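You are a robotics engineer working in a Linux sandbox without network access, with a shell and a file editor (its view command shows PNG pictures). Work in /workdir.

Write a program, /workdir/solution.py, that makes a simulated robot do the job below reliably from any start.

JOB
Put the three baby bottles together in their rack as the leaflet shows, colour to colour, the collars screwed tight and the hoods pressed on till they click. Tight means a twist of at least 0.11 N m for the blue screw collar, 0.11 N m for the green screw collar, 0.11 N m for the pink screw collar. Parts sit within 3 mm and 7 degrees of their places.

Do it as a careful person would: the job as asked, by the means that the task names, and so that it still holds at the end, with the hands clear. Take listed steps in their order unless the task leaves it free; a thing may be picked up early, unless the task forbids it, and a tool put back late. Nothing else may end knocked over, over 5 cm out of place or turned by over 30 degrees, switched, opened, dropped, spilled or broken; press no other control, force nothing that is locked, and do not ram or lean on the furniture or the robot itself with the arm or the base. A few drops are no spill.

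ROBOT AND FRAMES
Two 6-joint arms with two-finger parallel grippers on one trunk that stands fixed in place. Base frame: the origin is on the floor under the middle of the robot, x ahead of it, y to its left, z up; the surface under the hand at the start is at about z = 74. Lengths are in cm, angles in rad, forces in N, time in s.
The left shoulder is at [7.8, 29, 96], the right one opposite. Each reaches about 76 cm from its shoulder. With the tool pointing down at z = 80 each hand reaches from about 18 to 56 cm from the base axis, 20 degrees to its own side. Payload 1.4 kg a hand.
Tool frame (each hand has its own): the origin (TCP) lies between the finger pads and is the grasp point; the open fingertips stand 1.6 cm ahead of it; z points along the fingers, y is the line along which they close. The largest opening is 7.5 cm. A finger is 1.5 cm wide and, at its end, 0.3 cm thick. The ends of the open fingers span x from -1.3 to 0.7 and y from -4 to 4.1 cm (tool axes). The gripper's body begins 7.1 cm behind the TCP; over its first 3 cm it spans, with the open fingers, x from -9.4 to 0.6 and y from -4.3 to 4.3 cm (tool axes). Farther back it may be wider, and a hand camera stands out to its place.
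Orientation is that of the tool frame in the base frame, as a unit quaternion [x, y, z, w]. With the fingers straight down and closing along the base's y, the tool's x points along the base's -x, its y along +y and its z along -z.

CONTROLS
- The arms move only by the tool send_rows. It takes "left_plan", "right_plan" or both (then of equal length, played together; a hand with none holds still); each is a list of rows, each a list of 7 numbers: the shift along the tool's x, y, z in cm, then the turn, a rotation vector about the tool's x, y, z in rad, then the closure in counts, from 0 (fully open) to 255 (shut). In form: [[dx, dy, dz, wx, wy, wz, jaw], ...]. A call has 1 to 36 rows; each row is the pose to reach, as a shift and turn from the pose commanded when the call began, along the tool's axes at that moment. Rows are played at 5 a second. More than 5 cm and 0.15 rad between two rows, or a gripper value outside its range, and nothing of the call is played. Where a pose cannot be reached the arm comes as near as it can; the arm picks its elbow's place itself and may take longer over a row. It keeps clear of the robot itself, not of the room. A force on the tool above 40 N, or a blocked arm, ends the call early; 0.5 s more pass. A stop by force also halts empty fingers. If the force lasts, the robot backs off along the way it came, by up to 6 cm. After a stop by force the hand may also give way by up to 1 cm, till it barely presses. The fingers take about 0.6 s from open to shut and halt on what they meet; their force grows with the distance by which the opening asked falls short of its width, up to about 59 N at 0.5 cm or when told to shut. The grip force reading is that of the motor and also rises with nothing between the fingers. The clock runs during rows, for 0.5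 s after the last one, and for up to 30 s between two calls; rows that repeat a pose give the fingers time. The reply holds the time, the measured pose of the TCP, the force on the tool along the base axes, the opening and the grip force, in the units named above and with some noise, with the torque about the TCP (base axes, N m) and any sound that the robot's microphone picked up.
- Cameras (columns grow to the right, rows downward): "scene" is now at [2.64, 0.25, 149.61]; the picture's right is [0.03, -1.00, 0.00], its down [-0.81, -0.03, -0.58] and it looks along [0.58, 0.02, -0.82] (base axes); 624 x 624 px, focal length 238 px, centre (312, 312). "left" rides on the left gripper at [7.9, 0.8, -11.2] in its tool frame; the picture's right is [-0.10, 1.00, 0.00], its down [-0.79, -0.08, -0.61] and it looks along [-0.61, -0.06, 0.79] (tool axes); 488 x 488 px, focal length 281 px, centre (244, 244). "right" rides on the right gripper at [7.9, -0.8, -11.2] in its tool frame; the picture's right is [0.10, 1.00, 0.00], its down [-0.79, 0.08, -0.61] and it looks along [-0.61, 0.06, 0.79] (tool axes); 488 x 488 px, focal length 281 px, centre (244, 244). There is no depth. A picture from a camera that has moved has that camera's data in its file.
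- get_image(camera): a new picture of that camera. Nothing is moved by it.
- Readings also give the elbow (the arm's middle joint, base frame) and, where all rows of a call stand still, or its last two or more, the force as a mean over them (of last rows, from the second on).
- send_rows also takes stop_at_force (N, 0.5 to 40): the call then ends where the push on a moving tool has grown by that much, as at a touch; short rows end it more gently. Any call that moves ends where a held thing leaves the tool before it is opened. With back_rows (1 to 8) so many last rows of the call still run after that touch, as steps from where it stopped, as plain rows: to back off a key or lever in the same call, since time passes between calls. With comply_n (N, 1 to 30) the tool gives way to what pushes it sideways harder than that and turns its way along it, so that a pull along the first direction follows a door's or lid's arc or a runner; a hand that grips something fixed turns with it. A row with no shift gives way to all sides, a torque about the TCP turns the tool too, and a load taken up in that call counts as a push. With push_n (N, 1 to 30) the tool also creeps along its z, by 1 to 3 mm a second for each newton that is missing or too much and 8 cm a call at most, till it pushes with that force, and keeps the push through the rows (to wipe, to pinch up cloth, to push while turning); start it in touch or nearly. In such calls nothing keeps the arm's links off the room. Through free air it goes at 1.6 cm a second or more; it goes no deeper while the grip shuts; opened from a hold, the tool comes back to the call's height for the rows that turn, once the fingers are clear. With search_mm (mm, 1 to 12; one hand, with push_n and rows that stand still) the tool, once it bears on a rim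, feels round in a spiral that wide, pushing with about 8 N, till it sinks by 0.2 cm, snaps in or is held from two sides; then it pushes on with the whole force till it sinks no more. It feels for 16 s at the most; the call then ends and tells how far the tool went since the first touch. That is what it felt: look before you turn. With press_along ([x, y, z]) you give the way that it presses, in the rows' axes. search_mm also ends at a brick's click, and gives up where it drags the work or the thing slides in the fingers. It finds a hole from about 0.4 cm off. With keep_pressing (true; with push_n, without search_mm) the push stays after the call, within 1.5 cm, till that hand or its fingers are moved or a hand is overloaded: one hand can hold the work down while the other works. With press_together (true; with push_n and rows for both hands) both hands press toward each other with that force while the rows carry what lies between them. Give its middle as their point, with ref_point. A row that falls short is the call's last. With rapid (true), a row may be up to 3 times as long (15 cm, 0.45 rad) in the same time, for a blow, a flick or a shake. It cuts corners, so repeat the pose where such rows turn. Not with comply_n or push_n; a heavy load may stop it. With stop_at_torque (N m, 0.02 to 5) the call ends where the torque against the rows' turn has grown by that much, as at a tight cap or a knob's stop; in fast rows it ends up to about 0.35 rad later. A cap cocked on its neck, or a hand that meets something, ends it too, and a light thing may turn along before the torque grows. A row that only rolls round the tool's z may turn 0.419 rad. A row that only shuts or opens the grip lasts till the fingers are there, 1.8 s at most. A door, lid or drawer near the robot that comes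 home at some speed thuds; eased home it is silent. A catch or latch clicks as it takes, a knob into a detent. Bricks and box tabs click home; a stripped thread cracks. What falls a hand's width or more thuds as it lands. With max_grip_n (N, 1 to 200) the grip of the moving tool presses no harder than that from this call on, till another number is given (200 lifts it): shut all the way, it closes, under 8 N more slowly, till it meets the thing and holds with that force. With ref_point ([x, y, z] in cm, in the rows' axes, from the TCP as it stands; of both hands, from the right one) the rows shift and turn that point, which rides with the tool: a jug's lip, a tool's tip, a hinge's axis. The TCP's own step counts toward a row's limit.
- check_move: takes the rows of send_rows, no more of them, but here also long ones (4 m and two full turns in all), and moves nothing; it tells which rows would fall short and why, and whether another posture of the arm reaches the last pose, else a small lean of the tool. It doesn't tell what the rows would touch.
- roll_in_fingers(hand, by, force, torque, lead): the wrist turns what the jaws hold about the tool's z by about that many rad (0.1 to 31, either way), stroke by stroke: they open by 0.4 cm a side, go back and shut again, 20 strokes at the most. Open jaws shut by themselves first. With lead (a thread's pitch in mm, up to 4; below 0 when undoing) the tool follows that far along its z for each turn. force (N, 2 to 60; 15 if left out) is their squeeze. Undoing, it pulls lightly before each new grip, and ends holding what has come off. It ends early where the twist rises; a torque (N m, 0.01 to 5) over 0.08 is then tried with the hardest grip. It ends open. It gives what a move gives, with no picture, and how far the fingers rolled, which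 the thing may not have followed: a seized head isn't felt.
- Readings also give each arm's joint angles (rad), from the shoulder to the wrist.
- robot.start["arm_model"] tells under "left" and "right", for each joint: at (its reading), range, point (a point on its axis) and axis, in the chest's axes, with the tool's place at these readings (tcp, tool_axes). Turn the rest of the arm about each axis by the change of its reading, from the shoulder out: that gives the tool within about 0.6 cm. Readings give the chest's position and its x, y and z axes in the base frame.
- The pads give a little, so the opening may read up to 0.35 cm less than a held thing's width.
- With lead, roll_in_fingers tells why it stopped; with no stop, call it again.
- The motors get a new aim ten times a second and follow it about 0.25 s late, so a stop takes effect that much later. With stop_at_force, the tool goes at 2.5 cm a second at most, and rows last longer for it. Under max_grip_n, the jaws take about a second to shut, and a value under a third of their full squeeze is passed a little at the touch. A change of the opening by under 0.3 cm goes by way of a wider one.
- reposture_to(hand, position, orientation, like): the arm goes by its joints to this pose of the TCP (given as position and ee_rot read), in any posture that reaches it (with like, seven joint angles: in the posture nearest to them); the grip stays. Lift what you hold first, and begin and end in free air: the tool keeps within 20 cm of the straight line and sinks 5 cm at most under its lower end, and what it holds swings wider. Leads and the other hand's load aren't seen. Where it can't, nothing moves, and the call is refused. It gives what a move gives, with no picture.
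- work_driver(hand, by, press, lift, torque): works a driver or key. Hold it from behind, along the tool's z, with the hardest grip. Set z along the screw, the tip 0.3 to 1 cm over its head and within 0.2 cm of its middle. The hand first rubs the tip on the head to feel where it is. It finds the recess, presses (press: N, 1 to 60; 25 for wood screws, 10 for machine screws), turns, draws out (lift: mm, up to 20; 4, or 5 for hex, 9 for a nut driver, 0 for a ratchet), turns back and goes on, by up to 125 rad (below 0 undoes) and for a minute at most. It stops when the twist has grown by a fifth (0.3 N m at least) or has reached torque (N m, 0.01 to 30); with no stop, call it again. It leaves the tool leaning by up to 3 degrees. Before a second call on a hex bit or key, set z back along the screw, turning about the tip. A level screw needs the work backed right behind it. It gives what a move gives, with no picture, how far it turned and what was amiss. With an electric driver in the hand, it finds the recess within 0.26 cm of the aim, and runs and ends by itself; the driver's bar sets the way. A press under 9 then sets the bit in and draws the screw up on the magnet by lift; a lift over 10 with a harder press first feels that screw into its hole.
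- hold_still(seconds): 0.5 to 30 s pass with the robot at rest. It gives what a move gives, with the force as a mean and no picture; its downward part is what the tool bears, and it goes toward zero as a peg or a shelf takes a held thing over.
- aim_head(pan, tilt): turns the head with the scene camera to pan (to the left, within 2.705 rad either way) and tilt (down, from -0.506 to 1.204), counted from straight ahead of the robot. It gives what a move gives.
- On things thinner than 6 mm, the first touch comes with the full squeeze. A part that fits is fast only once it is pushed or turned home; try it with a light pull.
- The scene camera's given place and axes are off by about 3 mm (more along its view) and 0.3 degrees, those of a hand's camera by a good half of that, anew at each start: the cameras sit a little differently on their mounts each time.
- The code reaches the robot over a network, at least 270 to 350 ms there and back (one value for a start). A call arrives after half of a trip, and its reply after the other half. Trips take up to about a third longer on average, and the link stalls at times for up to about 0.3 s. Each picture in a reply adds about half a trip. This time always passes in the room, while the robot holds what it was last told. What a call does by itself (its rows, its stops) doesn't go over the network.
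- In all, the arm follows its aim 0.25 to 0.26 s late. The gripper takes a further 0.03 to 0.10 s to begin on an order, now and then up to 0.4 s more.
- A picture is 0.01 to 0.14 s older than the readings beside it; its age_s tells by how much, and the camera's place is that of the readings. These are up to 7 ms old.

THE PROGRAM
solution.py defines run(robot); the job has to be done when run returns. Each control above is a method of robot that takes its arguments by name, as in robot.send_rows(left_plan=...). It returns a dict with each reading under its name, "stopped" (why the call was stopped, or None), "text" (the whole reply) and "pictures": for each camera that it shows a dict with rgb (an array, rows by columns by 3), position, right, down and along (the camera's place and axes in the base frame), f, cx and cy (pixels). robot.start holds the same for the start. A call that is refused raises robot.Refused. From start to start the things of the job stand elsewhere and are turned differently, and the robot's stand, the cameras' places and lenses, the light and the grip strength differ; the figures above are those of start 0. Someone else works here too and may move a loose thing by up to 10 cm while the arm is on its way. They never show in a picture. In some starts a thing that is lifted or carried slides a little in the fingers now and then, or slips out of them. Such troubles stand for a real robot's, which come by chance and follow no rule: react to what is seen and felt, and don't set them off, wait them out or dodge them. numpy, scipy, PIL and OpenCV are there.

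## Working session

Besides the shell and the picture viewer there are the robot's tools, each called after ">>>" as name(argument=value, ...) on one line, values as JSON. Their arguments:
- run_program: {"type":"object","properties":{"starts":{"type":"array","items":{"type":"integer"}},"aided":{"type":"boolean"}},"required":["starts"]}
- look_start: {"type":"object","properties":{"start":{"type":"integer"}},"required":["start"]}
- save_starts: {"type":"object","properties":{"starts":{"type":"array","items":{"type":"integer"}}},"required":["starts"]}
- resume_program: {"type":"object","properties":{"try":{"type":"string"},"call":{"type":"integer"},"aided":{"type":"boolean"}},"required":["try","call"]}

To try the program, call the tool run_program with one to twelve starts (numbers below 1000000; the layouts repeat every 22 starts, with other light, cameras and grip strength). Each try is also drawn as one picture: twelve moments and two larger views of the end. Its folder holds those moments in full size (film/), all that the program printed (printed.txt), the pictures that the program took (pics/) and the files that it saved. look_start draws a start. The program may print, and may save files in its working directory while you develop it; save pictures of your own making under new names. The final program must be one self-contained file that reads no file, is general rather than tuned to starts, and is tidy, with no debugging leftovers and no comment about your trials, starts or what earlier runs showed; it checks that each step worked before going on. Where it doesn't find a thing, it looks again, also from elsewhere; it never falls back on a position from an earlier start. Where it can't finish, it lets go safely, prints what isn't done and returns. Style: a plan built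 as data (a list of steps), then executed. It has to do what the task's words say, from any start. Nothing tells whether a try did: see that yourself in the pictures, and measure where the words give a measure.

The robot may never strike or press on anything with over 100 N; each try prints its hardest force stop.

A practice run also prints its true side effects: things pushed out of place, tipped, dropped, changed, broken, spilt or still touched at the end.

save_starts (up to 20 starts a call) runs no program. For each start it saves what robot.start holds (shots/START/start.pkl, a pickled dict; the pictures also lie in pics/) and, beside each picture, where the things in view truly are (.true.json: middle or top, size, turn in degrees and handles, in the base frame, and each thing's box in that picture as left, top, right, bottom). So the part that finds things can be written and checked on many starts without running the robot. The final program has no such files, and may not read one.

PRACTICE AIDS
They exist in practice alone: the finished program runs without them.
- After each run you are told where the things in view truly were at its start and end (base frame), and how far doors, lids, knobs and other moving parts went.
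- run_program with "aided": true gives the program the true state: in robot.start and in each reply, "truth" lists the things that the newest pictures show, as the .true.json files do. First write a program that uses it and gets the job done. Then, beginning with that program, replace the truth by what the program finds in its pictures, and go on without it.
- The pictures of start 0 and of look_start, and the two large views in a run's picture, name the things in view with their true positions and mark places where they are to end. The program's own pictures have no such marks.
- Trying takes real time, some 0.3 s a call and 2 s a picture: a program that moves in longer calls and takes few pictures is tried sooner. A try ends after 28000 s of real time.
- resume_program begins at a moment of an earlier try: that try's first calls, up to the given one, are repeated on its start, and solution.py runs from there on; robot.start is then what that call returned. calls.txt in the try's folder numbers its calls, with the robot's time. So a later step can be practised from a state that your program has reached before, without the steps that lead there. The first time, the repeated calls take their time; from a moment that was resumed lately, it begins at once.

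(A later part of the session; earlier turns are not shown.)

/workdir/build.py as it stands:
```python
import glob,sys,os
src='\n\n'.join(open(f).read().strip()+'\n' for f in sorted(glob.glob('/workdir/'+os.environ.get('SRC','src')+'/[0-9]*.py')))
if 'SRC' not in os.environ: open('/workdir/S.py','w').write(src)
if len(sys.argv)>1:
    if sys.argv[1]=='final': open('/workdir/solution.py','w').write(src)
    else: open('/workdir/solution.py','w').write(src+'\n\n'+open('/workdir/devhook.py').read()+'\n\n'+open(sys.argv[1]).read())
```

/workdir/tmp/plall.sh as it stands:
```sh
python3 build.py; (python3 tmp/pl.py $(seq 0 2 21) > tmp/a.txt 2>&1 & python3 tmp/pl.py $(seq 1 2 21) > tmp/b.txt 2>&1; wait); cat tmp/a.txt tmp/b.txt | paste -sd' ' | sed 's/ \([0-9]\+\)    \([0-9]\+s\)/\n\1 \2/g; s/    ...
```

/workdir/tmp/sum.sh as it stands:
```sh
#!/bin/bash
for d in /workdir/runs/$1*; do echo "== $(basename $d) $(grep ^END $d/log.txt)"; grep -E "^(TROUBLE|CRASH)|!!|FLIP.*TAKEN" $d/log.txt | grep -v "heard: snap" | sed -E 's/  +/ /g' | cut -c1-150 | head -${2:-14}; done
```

```bash
cd /workdir && cp -r src src_v13 && python3 build.py && python3 build.py tmp/none.py && wc -l solution.py && (time bash tmp/plall.sh) 2>&1 | tail -30
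```

```text
2429 solution.py
0 | 8s | pink hood[ 75 -56]t0>p 12/11.4 [r63d4 r30] 0s
2 7s | green hood[ 79 -35]t0>g 14/13.6 [r60d4 r30] 0s
4 13s | tube[30 25]t85>g 8/5.3 [l-90 l72f0.9] 4s
6 19s | tube[22 25]t85>g inf/8.1 [l-84d2.8 r72f0.9] 5s
8 7s
10 9s
12 11s | blue bottle[72 21]t91>b inf/7.8 [l138d1.5 r63] 2s | tube[69 10]t78>g 9/8.8 [l72d2f0.8] 3s
14 9s
16 9s
18 8s | green hood[ 81 -21]t0>g inf/inf [] 0s
20 9s | pink bottle[72 38]t90>p inf/7.5 [l138d1.5 r72] 2s
1 7s | NONE tube
3 14s | tube[35 29]t79>b inf/7.5 [l-78d2.2 r72f0.9] 4s
5 12s | tube[66 39]t79>p 11/9.8 [l-72d2.8 r72f0.9] 4s | green hood[ 76 -54]t0>g 13/12.4 [r63d4 r30] 0s
7 18s | green bottle[72 37]t90>g inf/7.6 [l138d1.5 l66] 2s | tube[60 15]t84>g 16/6.0 [l114d0.6 l72f0.9] 3s | insert[63 45]t177>g inf/11.0 [l-132d1.5 l84] 4s | green collar[ 79 -45]t0>g inf/inf [] 1s
9 11s | tube[ 61 -13]t79>p 10/10.1 [r-60d2.8 l72f0.9] 3s
11 18s | blue bottle[67 19]t90>b inf/6.7 [l132 r66] 2s | tube[ 32 -11]t79>p 7/5.0 [r102 r72f0.9] 3s | insert[29 36]t180>p inf/10.7 [l144d1.5 l90] 5s
13 20s | tube[59 14]t86>b inf/5.4 [l126 l72f0.9] 3s | tube[59 40]t84>g 8/5.4 [l120 l72f0.9] 3s | tube[42 29]t79>p 8/8.3 [l-78d2.2 r72f0.9] 4s
15 15s | green bottle[72 28]t90>g inf/7.2 [l138 r66] 2s | tube[53 25]t79>g inf/7.8 [l-78d2.2 r72f0.9] 4s
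17 10s | pink bottle[33 42]t91>p inf/5.0 [l96 l60] 2s
19 8s | blue hood[ 79 -39]t0>b 14/13.1 [r63d4 l30] 0s
21 10s | tube[52 20]t79>b 10/9.7 [l-78d2.2 r72f0.9] 3s

real	2m22.645s
user	4m10.927s
sys	0m1.701s
```

>>> run_program(starts=[281,284,285,289,291,293,296,297,299,304])

```text
start 281: the program ran to its end; ended at 1476 s after 773 calls; force stops 0; side effects: none; picture: runs/067_start281/film.png
truly, at the start (base frame, cm): blue baby bottle middle [28.5, 26.9, 79.7], turned -75.0 degrees; vent tube middle [25.1, -3.6, 74.8], turned 112.0 degrees; vent insert middle [44.7, 16.1, 75.7], turned -168.0 degrees; bottle teat middle [29.3, -31.7, 77.1], turned 156.0 degrees; green baby bottle middle [69.5, 49.1, 78.9], turned -89.0 degrees; vent tube middle [33.3, 15.4, 76.1], turned -4.0 degrees; vent insert middle [38.5, 14.2, 75.7], turned -53.0 degrees; bottle teat middle [49.8, -43.0, 77.1], turned 78.0 degrees; pink baby bottle middle [33.2, 41.3, 76.5], turned 0.0 degrees; vent tube middle [47.4, 22.6, 76.1], turned 17.0 degrees; bottle teat middle [54.4, -58.2, 76.3], turned 141.0 degrees; blue screw collar middle [67.8, -49.5, 75.3], turned -22.0 degrees; blue teat hood middle [31.3, -55.0, 76.4], turned 149.0 degrees; green screw collar middle [33.8, -41.1, 76.1], turned 86.0 degrees; green teat hood middle [53.6, -31.9, 77.2], turned 152.0 degrees; pink screw collar middle [38.7, -26.0, 76.1], turned -162.0 degrees
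truly, at the end (base frame, cm): blue baby bottle middle [46.4, 2.0, 79.7], turned 46.0 degrees; vent tube middle [46.3, 2.0, 81.3], turned -82.0 degrees; green baby bottle middle [46.4, -7.2, 79.7], turned -3.0 degrees; vent tube middle [46.4, -7.1, 81.3], turned 103.0 degrees; pink baby bottle middle [46.2, -16.5, 79.7], turned 73.0 degrees; vent tube middle [46.1, -16.5, 81.3], turned 142.0 degrees; blue screw collar middle [46.4, 2.0, 84.8], turned -179.0 degrees; blue teat hood middle [46.4, 2.0, 87.8], turned -120.0 degrees; green screw collar middle [46.4, -7.2, 84.8], turned -81.0 degrees; green teat hood middle [46.4, -7.2, 87.8], turned -171.0 degrees; pink screw collar middle [46.2, -16.5, 84.8], turned -5.0 degrees; pink teat hood middle [46.2, -16.5, 87.8], turned -52.0 degrees; bottle board middle [42.1, 22.6, 76.4], turned -90.0 degrees; teat board middle [43.5, -36.7, 74.4], turned -94.0 degrees
seat tube (pink): the tube was missed by the fingers
seat hood (pink): the pink hood is not where it was

start 284: the program ran to its end; ended at 1417 s after 768 calls; force stops 0; side effects: none; picture: runs/067_start284/film.png
truly, at the start (base frame, cm): blue baby bottle middle [54.8, 21.8, 79.7], turned -19.0 degrees; vent tube middle [37.1, 48.7, 75.6], turned -131.0 degrees; vent insert middle [53.3, 28.3, 75.7], turned 92.0 degrees; bottle teat middle [32.1, -41.3, 76.7], turned -97.0 degrees; green baby bottle middle [42.0, 24.6, 79.7], turned 28.0 degrees; vent tube middle [40.1, 2.8, 75.3], turned 158.0 degrees; vent insert middle [48.4, 51.4, 74.9], turned -85.0 degrees; bottle teat middle [33.2, -4.7, 76.3], turned 52.0 degrees; pink baby bottle middle [71.0, 38.8, 76.5], turned -91.0 degrees; vent tube middle [35.0, 22.3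, 75.7], turned -23.0 degrees; vent insert middle [40.2, 11.8, 74.9], turned 0.0 degrees; bottle teat middle [39.2, -35.9, 77.1], turned -47.0 degrees; blue screw collar middle [47.5, -17.7, 76.1], turned -1.0 degrees; blue teat hood middle [49.9, -38.3, 77.2], turned -134.0 degrees; green screw collar middle [62.3, -11.1, 75.3], turned -139.0 degrees; green teat hood middle [39.7, -25.8, 77.2], turned -85.0 degrees
truly, at the end (base frame, cm): blue baby bottle middle [51.5, 12.1, 79.7], turned 108.0 degrees; vent tube middle [51.4, -6.4, 81.3], turned -106.0 degrees; bottle teat middle [51.4, -6.4, 87.1], turned 88.0 degrees; green baby bottle middle [51.4, 2.8, 79.7], turned 51.0 degrees; vent tube middle [51.5, 12.1, 81.3], turned 135.0 degrees; bottle teat middle [51.5, 12.1, 87.1], turned -140.0 degrees; pink baby bottle middle [51.4, -6.4, 79.7], turned 158.0 degrees; vent tube middle [51.3, 2.8, 81.3], turned 114.0 degrees; bottle teat middle [51.3, 2.8, 87.1], turned 35.0 degrees; blue screw collar middle [51.5, 12.1, 84.8], turned 171.0 degrees; blue teat hood middle [51.5, 12.1, 87.8], turned -82.0 degrees; green screw collar middle [51.4, 2.8, 84.8], turned -75.0 degrees; green teat hood middle [51.4, 2.8, 87.8], turned -57.0 degrees; pink screw collar middle [51.4, -6.4, 84.8], turned 35.0 degrees; pink teat hood middle [51.4, -6.4, 87.8], turned 60.0 degrees

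start 285: the program ran to its end; ended at 1462 s after 817 calls; force stops 0; side effects: none; picture: runs/067_start285/film.png
truly, at the start (base frame, cm): blue baby bottle middle [63.3, 48.7, 78.9], turned 4.0 degrees; vent tube middle [52.8, 20.1, 76.1], turned -124.0 degrees; vent insert middle [59.5, 22.3, 74.9], turned -42.0 degrees; bottle teat middle [43.9, -63.8, 76.3], turned 165.0 degrees; green baby bottle middle [33.8, 15.8, 79.7], turned -120.0 degrees; vent tube middle [45.0, 35.9, 75.7], turned -67.0 degrees; vent insert middle [33.5, 27.8, 75.7], turned -105.0 degrees; bottle teat middle [41.5, -33.4, 77.1], turned 49.0 degrees; pink baby bottle middle [36.5, 47.2, 78.9], turned 130.0 degrees; vent tube middle [42.6, 19.5, 76.1], turned 78.0 degrees; vent insert middle [36.7, -1.3, 74.9], turned -98.0 degrees; bottle teat middle [56.2, -15.7, 76.3], turned -60.0 degrees; blue screw collar middle [65.7, -44.7, 75.3], turned 108.0 degrees; blue teat hood middle [31.5, -25.5, 77.2], turned 112.0 degrees; green screw collar middle [61.0, -56.2, 75.3], turned 159.0 degrees; green teat hood middle [52.3, -35.0, 77.2], turned 138.0 degrees
truly, at the end (base frame, cm): blue baby bottle middle [46.4, 2.0, 79.7], turned 72.0 degrees; vent tube middle [46.3, -16.5, 81.3], turned -106.0 degrees; green baby bottle middle [46.2, -7.2, 79.7], turned -16.0 degrees; vent tube middle [46.4, 1.9, 81.3], turned -96.0 degrees; pink baby bottle middle [46.3, -16.6, 79.7], turned 176.0 degrees; vent tube middle [46.3, -7.2, 81.3], turned -173.0 degrees; blue screw collar middle [46.4, 2.0, 84.8], turned -56.0 degrees; blue teat hood middle [46.4, 2.0, 87.8], turned 118.0 degrees; green screw collar middle [46.2, -7.2, 84.8], turned -9.0 degrees;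 green teat hood middle [46.2, -7.2, 87.8], turned 164.0 degrees; pink screw collar middle [46.3, -16.6, 84.8], turned -88.0 degrees; pink teat hood middle [46.3, -16.6, 87.8], turned -156.0 degrees; teat board middle [42.8, -37.3, 74.4], turned -91.0 degrees; bottle board middle [43.4, 23.3, 76.4], turned -90.0 degrees
seat insert (green): the insert does not go into its seat

start 289: the program ran to its end; ended at 1400 s after 737 calls; force stops 0; side effects: none; picture: runs/067_start289/film.png
truly, at the start (base frame, cm): blue baby bottle middle [57.0, 6.1, 78.9], turned 0.0 degrees; vent tube middle [35.0, 28.7, 76.1], turned -42.0 degrees; vent insert middle [37.6, -1.0, 74.9], turned 62.0 degrees; bottle teat middle [30.2, -7.4, 76.3], turned 20.0 degrees; green baby bottle middle [44.9, 41.3, 78.9], turned 50.0 degrees; vent tube middle [37.2, 15.1, 76.1], turned 12.0 degrees; vent insert middle [52.9, 11.6, 75.7], turned 168.0 degrees; bottle teat middle [27.0, -30.8, 76.8], turned 144.0 degrees; pink baby bottle middle [29.2, 12.0, 79.7], turned 164.0 degrees; vent tube middle [43.5, 31.3, 76.1], turned 134.0 degrees; vent insert middle [38.0, 43.3, 74.9], turned 99.0 degrees; bottle teat middle [50.6, -39.3, 77.1], turned 133.0 degrees; blue screw collar middle [60.6, -41.9, 75.7], turned 72.0 degrees; blue teat hood middle [51.9, -47.4, 77.2], turned 26.0 degrees; green screw collar middle [37.2, -36.2, 76.1], turned -65.0 degrees; green teat hood middle [56.6, -19.1, 76.4], turned -52.0 degrees
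truly, at the end (base frame, cm): blue baby bottle middle [46.3, 2.0, 79.7], turned 140.0 degrees; vent tube middle [46.1, -7.4, 81.3], turned -116.0 degrees; green baby bottle middle [46.1, -7.3, 79.7], turned 131.0 degrees; vent tube middle [46.1, -16.6, 81.3], turned -155.0 degrees; pink baby bottle middle [46.1, -16.6, 79.7], turned -95.0 degrees; vent tube middle [46.3, 2.0, 81.3], turned -163.0 degrees; blue screw collar middle [46.3, 2.0, 84.8], turned -98.0 degrees; blue teat hood middle [46.3, 2.0, 87.8], turned 89.0 degrees; green screw collar middle [46.1, -7.3, 84.8], turned 115.0 degrees; green teat hood middle [46.1, -7.3, 87.8], turned -41.0 degrees; pink screw collar middle [46.1, -16.6, 84.8], turned -84.0 degrees; pink teat hood middle [46.1, -16.6, 87.8], turned -72.0 degrees; teat board middle [43.4, -37.7, 74.4], turned -90.0 degrees; bottle board middle [43.4, 23.3, 76.4], turned -90.0 degrees

start 291: the program ran to its end; ended at 1460 s after 791 calls; force stops 0; side effects: none; picture: runs/067_start291/film.png
truly, at the start (base frame, cm): blue baby bottle middle [78.3, 26.2, 78.9], turned 21.0 degrees; vent insert middle [43.2, -5.2, 74.9], turned -65.0 degrees; bottle teat middle [32.7, -51.8, 76.7], turned -96.0 degrees; green baby bottle middle [59.9, 45.5, 78.9], turned 74.0 degrees; vent tube middle [38.4, 9.7, 75.7], turned -52.0 degrees; vent insert middle [31.2, 16.6, 74.9], turned -35.0 degrees; bottle teat middle [45.0, -27.3, 77.1], turned 150.0 degrees; pink baby bottle middle [47.5, 49.3, 78.9], turned 110.0 degrees; vent tube middle [55.1, 11.5, 75.7], turned 127.0 degrees; vent insert middle [44.3, 14.3, 75.7], turned -45.0 degrees; bottle teat middle [31.5, -37.1, 76.8], turned 69.0 degrees; blue screw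 collar middle [46.5, -36.4, 76.1], turned 21.0 degrees; blue teat hood middle [53.0, -51.8, 76.8], turned -105.0 degrees; green screw collar middle [57.6, -39.3, 76.1], turned 176.0 degrees; green teat hood middle [74.4, -54.0, 76.4], turned -105.0 degrees; pink screw collar middle [40.5, -48.4, 76.1], turned 156.0 degrees
truly, at the end (base frame, cm): blue baby bottle middle [51.6, 2.1, 79.7], turned -116.0 degrees; vent tube middle [51.3, -16.3, 81.3], turned -113.0 degrees; green baby bottle middle [51.5, -7.1, 79.7], turned 173.0 degrees; vent tube middle [51.6, 2.1, 81.3], turned -65.0 degrees; pink baby bottle middle [51.4, -16.3, 79.7], turned -143.0 degrees; vent tube middle [51.5, -7.0, 81.3], turned -104.0 degrees; blue screw collar middle [51.6, 2.1, 84.8], turned -92.0 degrees; blue teat hood middle [51.6, 2.1, 87.8], turned -4.0 degrees; green screw collar middle [51.5, -7.1, 84.8], turned 7.0 degrees; green teat hood middle [51.5, -7.1, 87.8], turned -41.0 degrees; pink screw collar middle [51.4, -16.3, 84.8], turned -20.0 degrees; pink teat hood middle [51.4, -16.3, 87.8], turned -55.0 degrees

start 293: the program ran to its end; ended at 1600 s after 882 calls; force stops 0; side effects: none; picture: runs/067_start293/film.png
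truly, at the start (base frame, cm): blue baby bottle middle [46.8, 35.3, 79.7], turned -40.0 degrees; vent tube middle [59.4, 14.8, 75.7], turned 12.0 degrees; vent insert middle [31.5, -1.2, 74.9], turned -134.0 degrees; bottle teat middle [38.2, -5.5, 76.3], turned -87.0 degrees; green baby bottle middle [71.6, 36.4, 76.5], turned -85.0 degrees; vent tube middle [34.0, 22.7, 75.7], turned 139.0 degrees; vent insert middle [62.3, 44.6, 74.9], turned 82.0 degrees; pink baby bottle middle [52.4, 18.0, 79.7], turned 157.0 degrees; vent tube middle [37.3, 3.5, 75.3], turned 165.0 degrees; vent insert middle [43.9, 16.3, 75.7], turned -34.0 degrees; bottle teat middle [36.8, -12.7, 76.3], turned -11.0 degrees; blue screw collar middle [45.4, -45.8, 75.9], turned 6.0 degrees; blue teat hood middle [54.0, -24.8, 77.2], turned 153.0 degrees; green screw collar middle [78.7, -45.1, 75.3], turned -97.0 degrees; green teat hood middle [38.6, -30.2, 77.2], turned 151.0 degrees; pink screw collar middle [34.5, -19.7, 75.8], turned -51.0 degrees
truly, at the end (base frame, cm): blue baby bottle middle [51.7, 7.1, 79.7], turned -165.0 degrees; vent tube middle [51.5, -11.3, 81.3], turned -142.0 degrees; green baby bottle middle [51.5, -2.1, 79.7], turned 70.0 degrees; vent tube middle [51.7, 7.2, 81.3], turned -43.0 degrees; pink baby bottle middle [51.4, -11.2, 79.7], turned -86.0 degrees; vent tube middle [51.5, -2.1, 81.3], turned -116.0 degrees; blue screw collar middle [51.7, 7.1, 84.8], turned 41.0 degrees; blue teat hood middle [51.7, 7.1, 87.8], turned -166.0 degrees; green screw collar middle [51.5, -2.1, 84.8], turned 145.0 degrees; green teat hood middle [51.5, -2.1, 87.8], turned -177.0 degrees; pink screw collar middle [51.4, -11.2, 84.8], turned 31.0 degrees; pink teat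 hood middle [51.4, -11.2, 87.8], turned 105.0 degrees
seat insert (pink): the insert does not go into its seat

start 296: the program ran to its end; ended at 1254 s after 679 calls; force stops 0; side effects: none; picture: runs/067_start296/film.png
truly, at the start (base frame, cm): blue baby bottle middle [56.3, 46.7, 78.9], turned -44.0 degrees; vent tube middle [55.5, 28.5, 75.7], turned -68.0 degrees; vent insert middle [43.1, 23.4, 75.7], turned 99.0 degrees; bottle teat middle [25.4, -12.9, 76.3], turned 53.0 degrees; green baby bottle middle [49.8, 19.9, 79.7], turned 12.0 degrees; vent tube middle [26.2, 21.3, 76.0], turned -65.0 degrees; vent insert middle [62.9, 30.7, 74.9], turned -14.0 degrees; bottle teat middle [28.0, -33.0, 77.1], turned -121.0 degrees; pink baby bottle middle [28.6, 31.5, 79.7], turned -105.0 degrees; vent tube middle [28.0, 10.4, 75.3], turned 171.0 degrees; vent insert middle [29.3, 3.2, 74.9], turned 11.0 degrees; bottle teat middle [60.8, -31.7, 76.3], turned -71.0 degrees; blue screw collar middle [55.6, -50.2, 75.3], turned -72.0 degrees; blue teat hood middle [49.0, -34.4, 77.2], turned -3.0 degrees; green screw collar middle [30.7, -5.0, 75.3], turned 155.0 degrees; green teat hood middle [48.0, -25.1, 77.2], turned -7.0 degrees
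truly, at the end (base frame, cm): blue baby bottle middle [41.1, 7.1, 79.7], turned 40.0 degrees; vent tube middle [41.0, -11.5, 81.3], turned -101.0 degrees; green baby bottle middle [41.1, -2.3, 79.7], turned 116.0 degrees; pink baby bottle middle [41.0, -11.4, 79.7], turned -50.0 degrees; blue screw collar middle [41.1, 7.1, 84.8], turned 135.0 degrees; blue teat hood middle [41.1, 7.1, 87.8], turned 45.0 degrees; green screw collar middle [41.1, -2.3, 84.8], turned -111.0 degrees; green teat hood middle [41.1, -2.3, 87.8], turned 23.0 degrees; pink screw collar middle [41.0, -11.4, 84.8], turned 109.0 degrees; pink teat hood middle [41.0, -11.4, 87.8], turned 126.0 degrees; bottle board middle [38.4, 28.3, 76.4], turned -90.0 degrees; teat board middle [38.4, -32.7, 74.4], turned -90.0 degrees

start 297: the program ran to its end; ended at 1560 s after 841 calls; force stops 0; side effects: none; picture: runs/067_start297/film.png
truly, at the start (base frame, cm): blue baby bottle middle [67.0, 19.2, 76.5], turned -93.0 degrees; vent tube middle [58.9, 34.5, 75.3], turned -88.0 degrees; vent insert middle [50.6, 27.8, 75.7], turned 120.0 degrees; bottle teat middle [36.5, -44.1, 77.1], turned -137.0 degrees; green baby bottle middle [58.1, -3.4, 78.9], turned -114.0 degrees; vent tube middle [32.4, -11.1, 75.3], turned 105.0 degrees; vent insert middle [28.9, 35.1, 74.9], turned 169.0 degrees; bottle teat middle [45.8, -59.3, 76.3], turned -92.0 degrees; pink baby bottle middle [50.8, 10.5, 79.7], turned 100.0 degrees; vent tube middle [33.8, 22.2, 76.1], turned -126.0 degrees; bottle teat middle [45.6, -48.0, 77.1], turned 104.0 degrees; blue screw collar middle [35.9, -33.1, 76.1], turned -1.0 degrees; blue teat hood middle [34.7, -19.7, 76.4], turned -169.0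 degrees; green screw collar middle [54.8, -63.5, 75.3], turned 33.0 degrees; green teat hood middle [37.2, -58.6, 76.4], turned 106.0 degrees; pink screw collar middle [59.6, -45.6, 75.9], turned 56.0 degrees
truly, at the end (base frame, cm): blue baby bottle middle [46.2, -2.9, 79.7], turned 128.0 degrees; vent tube middle [46.1, -2.8, 81.3], turned 136.0 degrees; bottle teat middle [45.9, -12.1, 87.1], turned 52.0 degrees; green baby bottle middle [46.0, -12.1, 79.7], turned 20.0 degrees; vent tube middle [46.0, -21.4, 81.3], turned -145.0 degrees; pink baby bottle middle [45.9, -21.5, 79.7], turned -148.0 degrees; vent tube middle [45.9, -12.1, 81.3], turned 162.0 degrees; bottle teat middle [46.0, -21.4, 87.1], turned -72.0 degrees; blue screw collar middle [46.2, -2.9, 84.8], turned 171.0 degrees; blue teat hood middle [46.2, -2.9, 87.8], turned -149.0 degrees; green screw collar middle [46.0, -12.1, 84.8], turned -130.0 degrees; green teat hood middle [46.0, -12.1, 87.8], turned 171.0 degrees; pink screw collar middle [45.9, -21.5, 84.8], turned -157.0 degrees; pink teat hood middle [45.9, -21.5, 87.8], turned -170.0 degrees
seat insert (pink): the insert was missed by the fingers
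seat insert (pink): the insert was missed by the fingers

start 299: the program ran to its end; ended at 1426 s after 780 calls; force stops 0; side effects: none; picture: runs/067_start299/film.png
truly, at the start (base frame, cm): blue baby bottle middle [49.5, 19.0, 79.7], turned 10.0 degrees; vent tube middle [60.1, 13.9, 75.7], turned 32.0 degrees; vent insert middle [60.9, 35.3, 75.7], turned 101.0 degrees; bottle teat middle [64.5, -27.9, 76.9], turned -143.0 degrees; green baby bottle middle [44.6, 48.8, 78.9], turned -168.0 degrees; vent tube middle [42.6, 28.4, 76.1], turned -26.0 degrees; vent insert middle [40.2, -9.0, 74.9], turned 11.0 degrees; bottle teat middle [47.8, -47.1, 76.7], turned -92.0 degrees; pink baby bottle middle [40.1, 7.1, 78.9], turned -61.0 degrees; vent tube middle [59.2, 40.1, 75.7], turned 155.0 degrees; vent insert middle [31.2, 12.9, 74.9], turned 161.0 degrees; bottle teat middle [63.0, 2.4, 76.3], turned -161.0 degrees; blue screw collar middle [54.6, -29.6, 76.1], turned 172.0 degrees; blue teat hood middle [35.5, -39.9, 77.2], turned -33.0 degrees; green screw collar middle [31.2, -17.3, 75.3], turned 169.0 degrees; green teat hood middle [65.5, -45.3, 76.8], turned -122.0 degrees
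truly, at the end (base frame, cm): blue baby bottle middle [51.6, 7.1, 79.7], turned 147.0 degrees; vent tube middle [51.4, -11.4, 81.3], turned -150.0 degrees; bottle teat middle [51.6, 7.0, 87.1], turned 42.0 degrees; green baby bottle middle [51.4, -2.2, 79.7], turned -66.0 degrees; vent tube middle [51.6, 7.0, 81.3], turned -93.0 degrees; pink baby bottle middle [51.5, -11.4, 79.7], turned 62.0 degrees; vent tube middle [51.3, -2.2, 81.3], turned -154.0 degrees; bottle teat middle [51.3, -2.2, 87.1], turned 21.0 degrees; blue screw collar middle [51.6, 7.1, 84.8], turned -4.0 degrees; blue teat hood middle [51.6, 7.1, 87.8], turned 35.0 degrees; green screw collar middle [51.4, -2.2, 84.8], turned -37.0 degrees; green teat hood middle [51.4, -2.2, 87.8], turned -97.0 degrees; pink screw collar middle [51.5, -11.4, 84.8], turned 0.0 degrees; pink teat hood middle [51.5, -11.4, 87.8], turned -71.0 degrees

start 304: the program ran to its end; ended at 1508 s after 772 calls; force stops 0; side effects: none; picture: runs/067_start304/film.png
truly, at the start (base frame, cm): blue baby bottle middle [46.1, 29.8, 79.7], turned -45.0 degrees; vent tube middle [35.2, 37.2, 76.1], turned 170.0 degrees; vent insert middle [37.9, -6.6, 74.9], turned -165.0 degrees; bottle teat middle [50.0, -50.1, 76.3], turned -82.0 degrees; green baby bottle middle [58.7, 28.8, 79.7], turned -1.0 degrees; vent tube middle [37.1, 21.5, 75.7], turned 20.0 degrees; vent insert middle [38.1, 3.0, 74.9], turned 180.0 degrees; bottle teat middle [55.8, -17.7, 77.1], turned -67.0 degrees; pink baby bottle middle [53.7, 57.4, 78.9], turned 4.0 degrees; vent tube middle [52.9, 20.2, 76.1], turned -173.0 degrees; vent insert middle [32.9, 5.1, 74.9], turned 16.0 degrees; bottle teat middle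 [35.5, -42.1, 76.7], turned -81.0 degrees; blue screw collar middle [48.4, -25.8, 76.1], turned 16.0 degrees; blue teat hood middle [50.2, -37.8, 77.2], turned -147.0 degrees; green screw collar middle [32.2, -27.7, 75.9], turned 156.0 degrees; green teat hood middle [80.7, -20.8, 76.4], turned 12.0 degrees
truly, at the end (base frame, cm): blue baby bottle middle [51.6, 12.1, 79.7], turned -55.0 degrees; vent tube middle [51.6, 2.9, 81.3], turned 127.0 degrees; green baby bottle middle [51.6, 2.9, 79.7], turned 59.0 degrees; pink baby bottle middle [51.3, -6.4, 79.7], turned 108.0 degrees; vent tube middle [51.3, -6.3, 81.3], turned -135.0 degrees; blue screw collar middle [51.6, 12.1, 84.8], turned 45.0 degrees; blue teat hood middle [51.6, 12.1, 87.8], turned -97.0 degrees; green screw collar middle [51.6, 2.9, 84.8], turned -105.0 degrees; green teat hood middle [51.6, 2.9, 87.8], turned 39.0 degrees; pink screw collar middle [51.3, -6.4, 84.8], turned -45.0 degrees; pink teat hood middle [51.3, -6.4, 87.8], turned 123.0 degrees
seat bottle (pink): the pink bottle is not where it was
```

```bash
cd /workdir && bash tmp/sum.sh 067 8 | cut -c1-220 | head -120
```

```text
== 067_start281 END t=1476.3 cpu=128 MB 267
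TROUBLE seat tube pink the tube was missed by the fingers
TROUBLE seat hood pink the pink hood is not where it was
== 067_start284 END t=1416.8 cpu=120 MB 268
== 067_start285 END t=1462.0 cpu=115 MB 273
TROUBLE seat insert green the insert does not go into its seat
== 067_start289 END t=1399.5 cpu=94 MB 262
== 067_start291 END t=1459.8 cpu=113 MB 265
== 067_start293 END t=1599.8 cpu=150 MB 294
TROUBLE seat insert pink the insert does not go into its seat
== 067_start296 END t=1254.0 cpu=97 MB 264
== 067_start297 END t=1559.7 cpu=150 MB 261
TROUBLE seat insert pink the insert was missed by the fingers
TROUBLE seat insert pink the insert was missed by the fingers
 second guess FLIP insert 0.61 -> 0.80 TAKEN
== 067_start299 END t=1425.8 cpu=122 MB 282
== 067_start304 END t=1508.0 cpu=119 MB 337
TROUBLE seat bottle pink the pink bottle is not where it was
```

```bash
cd /workdir && diff -r src_v12 src | head -150; grep -n "TROUBLE" runs/067_start285/log.txt runs/067_start293/log.txt runs/067_start297/log.txt runs/067_start281/log.txt; cat tmp/seg.sh
```

```text
diff -r src_v12/40_fit.py src/40_fit.py
11a12,14
>         # A mere strip of the scene along the picture's border would mislead.
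>         if (abs(view.project(self.scenery()[0]) - view.centre).max(1) < 0.44 * view.size).sum() < 20:
>             self.things = [thing for thing in self.things if thing.holder]
21a25,28
>     def scenery(self):
>         """The edges of all that is not held."""
>         return np.hsplit(np.vstack([np.zeros((0, 8))] + [np.hstack(self.edges(thing)) for thing in self.things if not thing.holder]), [3, 6])
> 
66,67c73
<         found = [self.edges(thing) for thing in self.things if not thing.holder]
<         points, tangents, tints = (column[::1 + len(column) // 350] for column in map(np.vstack, zip(*found)))
---
>         points, tangents, tints = (column[::1 + len(column) // 350] for column in self.scenery())
diff -r src_v12/70_planner.py src/70_planner.py
32a33,35
> 
> # The cost of a hold whose camera looks upward, so that a long part would be brought over its seat unseen.
> BLIND_COSTS = {"tube": 3.0}
121c124,125
<             self.bounds += (holds.costs + falls)[:, None]
---
>             blind = BLIND_COSTS.get(planner.thing.kind, 0) * (holds.poses[:, 2, :3] @ SIGHT > 0.44)
>             self.bounds += (holds.costs + falls + blind)[:, None]
diff -r src_v12/80_job.py src/80_job.py
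24c24
< DIPS, WRIGGLE_PRESS = 8, 2
---
> DIPS, WRIGGLE_PRESS, ASTRAY = 8, 2, 2.0
26,27c26,27
< # How well a part has to show in its seat to count as there; the clear ones show faintly.
< PROOFS = {"bottle": 0.3, "tube": 0.15, "insert": 0.45, "teat": 0.42, "collar": 0.4, "hood": 0.42}
---
> # How well a part has to show in its seat to count as there: the share of its edges, and their score; the clear ones show faintly.
> PROOFS = {"bottle": (0.3, 0.3), "tube": (0.72, 0.29), "insert": (0.3, 0.45), "teat": (0.3, 0.42), "collar": (0.3, 0.4), "hood": (0.3, 0.42)}
385c385
<         world, seat, least = self.world, self.seat_of(thing.kind, colour), max(PROOFS[thing.kind], 0.34 * lost)
---
>         world, seat, (share, score) = self.world, self.seat_of(thing.kind, colour), PROOFS[thing.kind]
392c392,393
<             seen = fit.support[thing] > 0.3 and self.finder_round(thing, [fit.view], 0).score(thing, [fit.view]) > least
---
>             seen = (fit.support[thing] > share and thing.middle()[2] > seat[2, 3] + thing.shape.height / 2 - 0.27
>                     and self.finder_round(thing, [fit.view], 0).score(thing, [fit.view]) > max(score, 0.34 * lost))
415a417,418
>             if norm(offset()[:2]) > ASTRAY:
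>                 break
runs/067_start285/log.txt:464:TROUBLE seat insert green the insert does not go into its seat
runs/067_start293/log.txt:413:TROUBLE seat insert pink the insert does not go into its seat
runs/067_start297/log.txt:407:TROUBLE seat insert pink the insert was missed by the fingers
runs/067_start297/log.txt:440:TROUBLE seat insert pink the insert was missed by the fingers
runs/067_start281/log.txt:249:TROUBLE seat tube pink the tube was missed by the fingers
runs/067_start281/log.txt:810:TROUBLE seat hood pink the pink hood is not where it was
#!/bin/bash
# seg.sh run from to : compact log between call numbers
awk -v a=$2 -v b=$3 '{ if (match($0,/#[0-9]+/)) n=substr($0,RSTART+1,RLENGTH-1)+0; if (n>=a && n<=b) print }' runs/$1/log.txt | sed -E 's/ F \[[^]]*\] T \[[^]]*\]//; s/ dw \[[^]]*\]//; s/ t=[0-9.]+//; s/  +/ /g; s/\[ /[/g; s/ \]/]/g' | cut -c1-${4:-200}
```

View /workdir/runs/067_start293/film.png

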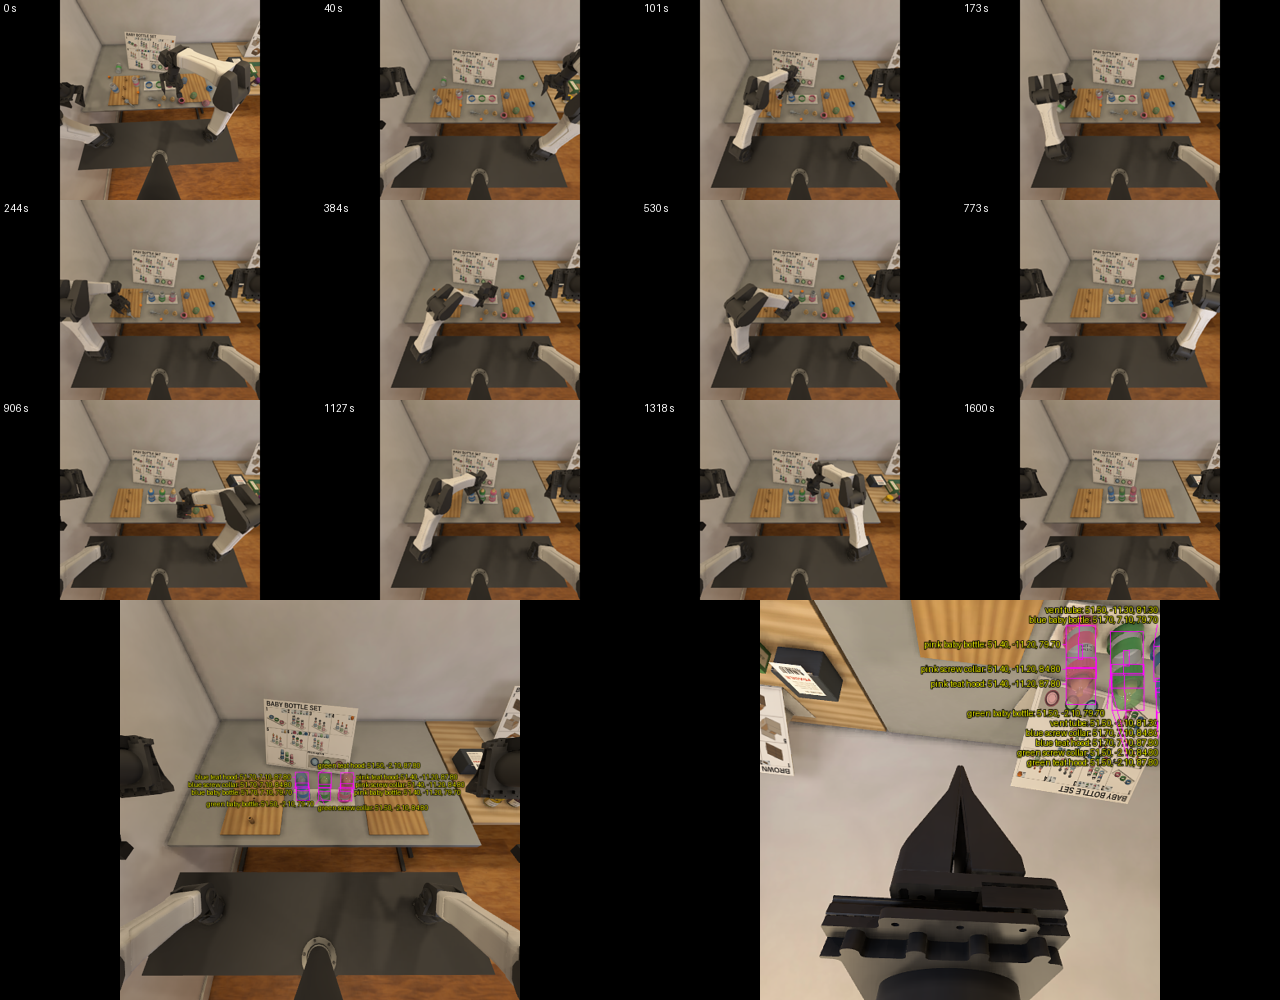

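```bash
cd /workdir && for x in "285 464" "293 413"; do set -- $x; sed -n "$(($2-32)),$(($2+14))p" runs/067_start$1/log.txt | sed -E 's/ T \[[^]]*\]//; s/ dw \[[^]]*\]//; s/ t=[0-9.]+//; s/  +/ /g; s/\[ /[/g; s/ \]/]/g' | cut -c1-190; echo ------; done
```

```text
 #315 l 2r at [46.09 -6.91 88.01] miss [0.03 -0.02 0.23] dq [0 -4 0 0 0 0] F [-6.9 6.9 1.3] w 2.15
 #316 l 2r at [46.1 -6.92 88.] miss [0.08 -0.09 0.67] dq [0 -12 -1 0 0 0] F [-6. 4.4 2.2] w 2.15
 dipped [-0.05 0.16 0.75]
 #317 LOOK q=0.76 n=998 l dp [-0.02 -0.02 -0.04] insert:[-0. -0. -0.01]/0d s0.79n57 
 sits False insert [-0.06 0.14 0.71] t0.6 0.55
 WRIGGLE
 #318 l 13r at [46.24 -7.23 87.94] miss [0.11 -0.3 0.49] dq [-1 -6 -4 -5 7 1] F [-1.2 0.2 7.6] w 2.15
 #319 LOOK q=0.78 n=1011 l dp [0.06 0.06 0.03] insert:[0.01 0. -0.01]/0d s0.90n68 
 sits False insert [0.16 -0.12 0.72] t0.8 0.55
 #320 l 2r at [46.46 -7.3 89.05] miss [0.06 -0.03 0.11] dq [0 -1 -1 -2 0 0] F [2.9 -1.8 -2.2] w 2.15
 #321 l 2r at [46.21 -7.05 88.92] miss [0.22 -0.21 0.14] dq [0 -1 1 -14 0 0] F [4.9 -5.4 -0.2] w 2.15
 #322 l 2r at [46.1 -6.94 88.86] miss [0.11 -0.09 0.06] dq [0 0 0 -6 0 1] F [4.8 -4.6 0.8] w 2.15
 #323 l 2r at [46.09 -6.93 88.85] miss [0.1 -0.09 0.04] dq [0 0 0 -6 0 0] F [4.4 -3.3 0.2] w 2.15
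 #324 l 2r at [45.94 -6.79 88.77] miss [-0.06 0.05 -0.03] dq [0 0 0 3 0 0] F [3.2 -2.4 -0.1] w 2.15
 #325 l 2r at [46.06 -6.9 88.83] miss [0.06 -0.05 0.03] dq [0 0 0 -4 0 0] F [0.1 -0.3 0.] w 2.15
 second guess insert 0.76 -> kept
 #326 LOOK q=0.76 n=1037 l dp [-0.02 0.01 -0.03] insert:[0.01 -0. -0.]/0d s0.76n68 
 DIP [0.55 1. 1.45] offset [-0.1 0.16 1.55]
 #327 l 2r at [46. -6.85 88.33] miss [0.01 -0.01 0.08] dq [0 -2 0 0 0 0] F [-3.6 3.6 0.8] w 2.15
 #328 l 2r at [45.96 -6.83 87.97] miss [0.03 -0.03 0.17] dq [0 -3 0 0 0 0] F [-8.3 8. 1.] w 2.15
 #329 l 2r at [45.97 -6.84 87.99] miss [0.08 -0.07 0.62] dq [0 -12 0 0 0 0] F [-4. 2.1 3.4] w 2.15
 dipped [-0.19 0.24 0.74]
 #330 LOOK q=0.75 n=1005 l dp [-0.01 0.02 -0.02] insert:[-0. -0. -0.]/0d s0.79n61 
 sits False insert [-0.2 0.26 0.72] t0.3 0.55
 WRIGGLE
 #331 l 13r at [46.12 -6.9 87.92] miss [0.22 -0.13 0.48] dq [2 -7 -2 -6 2 -1] F [0.6 -3.1 9.2] w 2.15
 #332 LOOK q=0.76 n=1027 l dp [-0.01 -0.06 0.04] insert:[-0. -0. -0.01]/0d s0.88n57 
 sits False insert [-0.03 0.09 0.72] t0.9 0.55
 #333 l 2r at [46.29 -7.1 89.06] miss [0.08 -0.04 0.13] dq [0 -2 -1 -2 -1 0] F [2.9 -2.7 -2.] w 2.15
 ENTER insert False
 #334 l 5r at [46.2 -7.01 92.75] miss [-0.1 0.09 0.09] dq [0 -1 -4 10 -1 1] F [-0.2 -0.6 -5.] w 2.15
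 #335 LOOK q=0.77 n=857 l dp [-0.09 0.02 -0.01] insert:[0.01 0. -0.]/0d s0.85n68 
TROUBLE seat insert green the insert does not go into its seat
attempt:2257 < seat:1915 < set_in:2057
STEP free_hands #335 cpu=66
 #336 closed 2.15 34.5
 #337 LOOK q=0.78 n=847 l dp [0.02 -0.02 0.03] insert:[0.01 0. -0.]/0d s0.90n68 
 plan insert cost inf legs 0 sites 1
SET_DOWN insert [46.22 -7.19 91.29] t2 left lean 31 w2.25 d0 final False fall 0.05 rest [34.86 14.29 74.8] t0
 #338 l 9r at [34.47 14.61 81.06] miss [-0.29 0.18 -0.1] dq [-3 -3 4 9 -8 -4] F [1.1 -0.8 2.6] w 2.15
 second guess arm 0.63 -> kept
 #339 LOOK q=0.63 n=612 l dp [0.09 -0.02 0.27] insert:[-0. 0. -0.01]/0d s0.82n68 
 #340 l 8r at [34.73 14.5 77.33] miss [-0.04 0.07 0.12] dq [0 -7 3 3 -2 -1] F [0.5 -1. 4.2] w 2.15
 #343 l 3r at [34.74 14.46 79.79] miss [0.03 -0.03 0.09] dq [0 -1 -6 10 0 0] F [-0.4 1. -4.7] w 4.07
 #344 l 6r at [34.68 14.48 84.78] miss [-0.06 0.02 -0.02] dq [0 -2 3 -1 0 0] F [-0.4 0.4 -4.7] w 4.07
STEP seat insert green #344 cpu=72
PICK insert [34.86 14.29 75.65] t0 right lean 18 w2.22 d0 final True fall 0.15 rest [46.22 -7.24 84.88] t0
------
 #303 l 4r at [36.19 17.91 80.24] miss [0.15 -0.07 0.11] dq [1 -5 1 -7 0 2] F [-0.5 0.4 -3.8] w 3.54
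PICK insert [36.89 19.34 75.9] t90 left lean 84 w2.22 d0 final True fall 0.00 rest [51.36 -11.37 84.87] t0
 #305 l 29r at [37.17 20.25 80.07] miss [-0.26 -0.01 -0.35] dq [-3 10 1 2 -4 -2] F [0. -1.2 1.8] w 4.05
 #306 LOOK q=0.85 n=251 l dp [0.44 -0.17 -0.15] insert:[-0.16 -0.01 0.]/1d s0.87n70 
 #307 l 4r at [37.18 20.18 78.12] miss [0.01 0.03 -0.02] dq [-1 1 -2 1 -2 3] F [0.6 -1.5 4.] w 4.05
 #308 LOOK q=0.88 n=244 l dp [0.01 -0.04 -0.02] insert:[0.01 -0.02 0.]/0d s0.90n79 
 #309 l 5r at [37.12 20.1 76.89] miss [-0.03 0.01 -0.05] dq [-2 0 2 -3 -4 -1] F [0.9 -0.4 3.9] w 4.05
 #310 closed 2.15 33.3
 #311 l 5r at [37.03 20.06 80.87] miss [-0.1 0.01 0.08] dq [0 -7 7 -3 1 1] F [-0.8 0. -3.3] w 2.15
 #312 LOOK q=0.71 n=172 l dp [-0.12 0. -0.01] insert:[0.02 -0.01 0.01]/0d s0.86n84 
SET_IN insert [36.48 19.31 79.97] t90 left lean 84 w2.25 d0 final True fall 0.00 rest [51.36 -11.37 84.87] t0
 #313 l 25r at [50.53 -10.84 89.67] miss [-0.12 -0.04 -0.51] dq [-1 5 -2 13 5 3] F [1.5 -1. 3.4] w 2.15
 #314 LOOK q=0.88 n=351 l dp [0.16 -0. -0.08] insert:[0. 0. -0.]/0d s0.90n83 
 #315 l 3r at [50.67 -10.76 88.3] miss [0.03 0.04 0.02] dq [2 0 1 -1 4 -2] F [-3.8 6.2 3.5] w 2.15
 #316 LOOK q=0.70 n=432 l dp [0.05 0.04 -0.05] insert:[-0. 0. -0.]/0d s0.86n84 
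 #317 l 2r at [50.7 -10.85 88.43] miss [-0.03 -0.02 0.17] dq [0 -7 -1 12 1 0] F [-2.4 1.9 3.] w 2.15
 #318 l 2r at [50.72 -10.81 88.08] miss [-0.01 0.03 -0.18] dq [0 2 0 2 0 4] F [-2.4 2.9 4.3] w 2.15
 DIP [0.51 1.08 1.66] offset [0.08 -0.03 1.51]
 #319 l 2r at [50.64 -10.73 87.15] miss [-0.03 0.03 -0.43] dq [0 9 -1 -3 0 1] F [-2.8 3. 3.2] w 2.15
 #320 l 2r at [50.63 -10.71 87.04] miss [-0.01 0.01 -0.06] dq [0 1 0 0 0 0] F [-2.6 3.3 2.8] w 2.15
 dipped [-0.03 0.08 0.45]
 #321 LOOK q=0.77 n=435 l dp [0.03 0. 0.03] insert:[0. -0. 0.01]/0d s0.90n52 
 sits False insert [-0. 0.07 0.47] t1.0 0.45
 WRIGGLE
 #322 l 13r at [50.76 -10.65 86.71] miss [0.15 0.12 0.25] dq [4 4 4 -29 3 2] F [0.4 -2.1 3.5] w 2.15
 second guess insert 0.68 -> 0.87 TAKEN
 #323 LOOK q=0.75 n=436 l dp [-0.03 -0.08 0.04] insert:[0.22 0.01 -0.31]/11d s0.87n38 
 sits False insert [-0.02 0.15 -0.02] t9.8 0.45
 ENTER insert False
 #324 l 5r at [50.73 -10.72 90.] miss [0. 0.01 -0.36] dq [0 7 -1 0 1 1] F [4.1 -4.8 -4.4] w 2.15
 second guess insert 0.72 -> 0.89 TAKEN
 #325 LOOK q=0.94 n=347 l dp [-0.09 0.02 -0.18] insert:[-0.26 -0.02 0.35]/8d s0.89n87 
TROUBLE seat insert pink the insert does not go into its seat
attempt:2257 < seat:1915 < set_in:2057
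STEP free_hands #325 cpu=93
 #326 closed 2.15 33.6
 #327 LOOK q=0.93 n=346 l dp [-0. -0.01 0.01] insert:[-0.03 0. 0.05]/0d s0.92n86 
 plan insert cost inf legs 0 sites 1
SET_DOWN insert [51.42 -11.34 89.] t2 left lean 87 w2.25 d0 final False fall 0.05 rest [39.23 4.75 74.85] t74
 #328 l 17r at [40.17 4.28 79.91] miss [-0.14 0.12 -0.42] dq [1 13 -5 7 1 -3] F [0.7 -1.5 2.9] w 2.15
 #329 LOOK q=0.88 n=512 l dp [0.02 0.02 -0.05] insert:[-0.01 0. 0.03]/0d s0.88n86 
 #330 l 8r at [40.3 4.2 76.31] miss [-0.01 0.04 -0.09] dq [0 2 1 -1 -2 -6] F [0. 0.4 3.] w 2.15
 #333 l 4r at [40.38 4.17 79.65] miss [0.08 -0.09 0.14] dq [0 3 -11 10 2 2] F [-0.2 -0.6 -3.7] w 4.16
 #334 l 6r at [40.44 4.13 84.69] miss [0.06 -0.04 0.04] dq [0 1 -4 1 0 1] F [-0.2 0.9 -4.] w 4.16
STEP seat insert pink #334 cpu=99
 #336 l 10r at [39. 10.58 85.18] miss [-0. 0.04 0.06] dq [-3 -5 3 -2 -9 -3] F [6.4 -4.1 -1.4] w 7.43
 #337 LOOK q=0.84 n=846 l dp [-0.05 -0.09 -0.15] insert:[-0.04 0.33 -0.]/1d s0.80n45 
------
```

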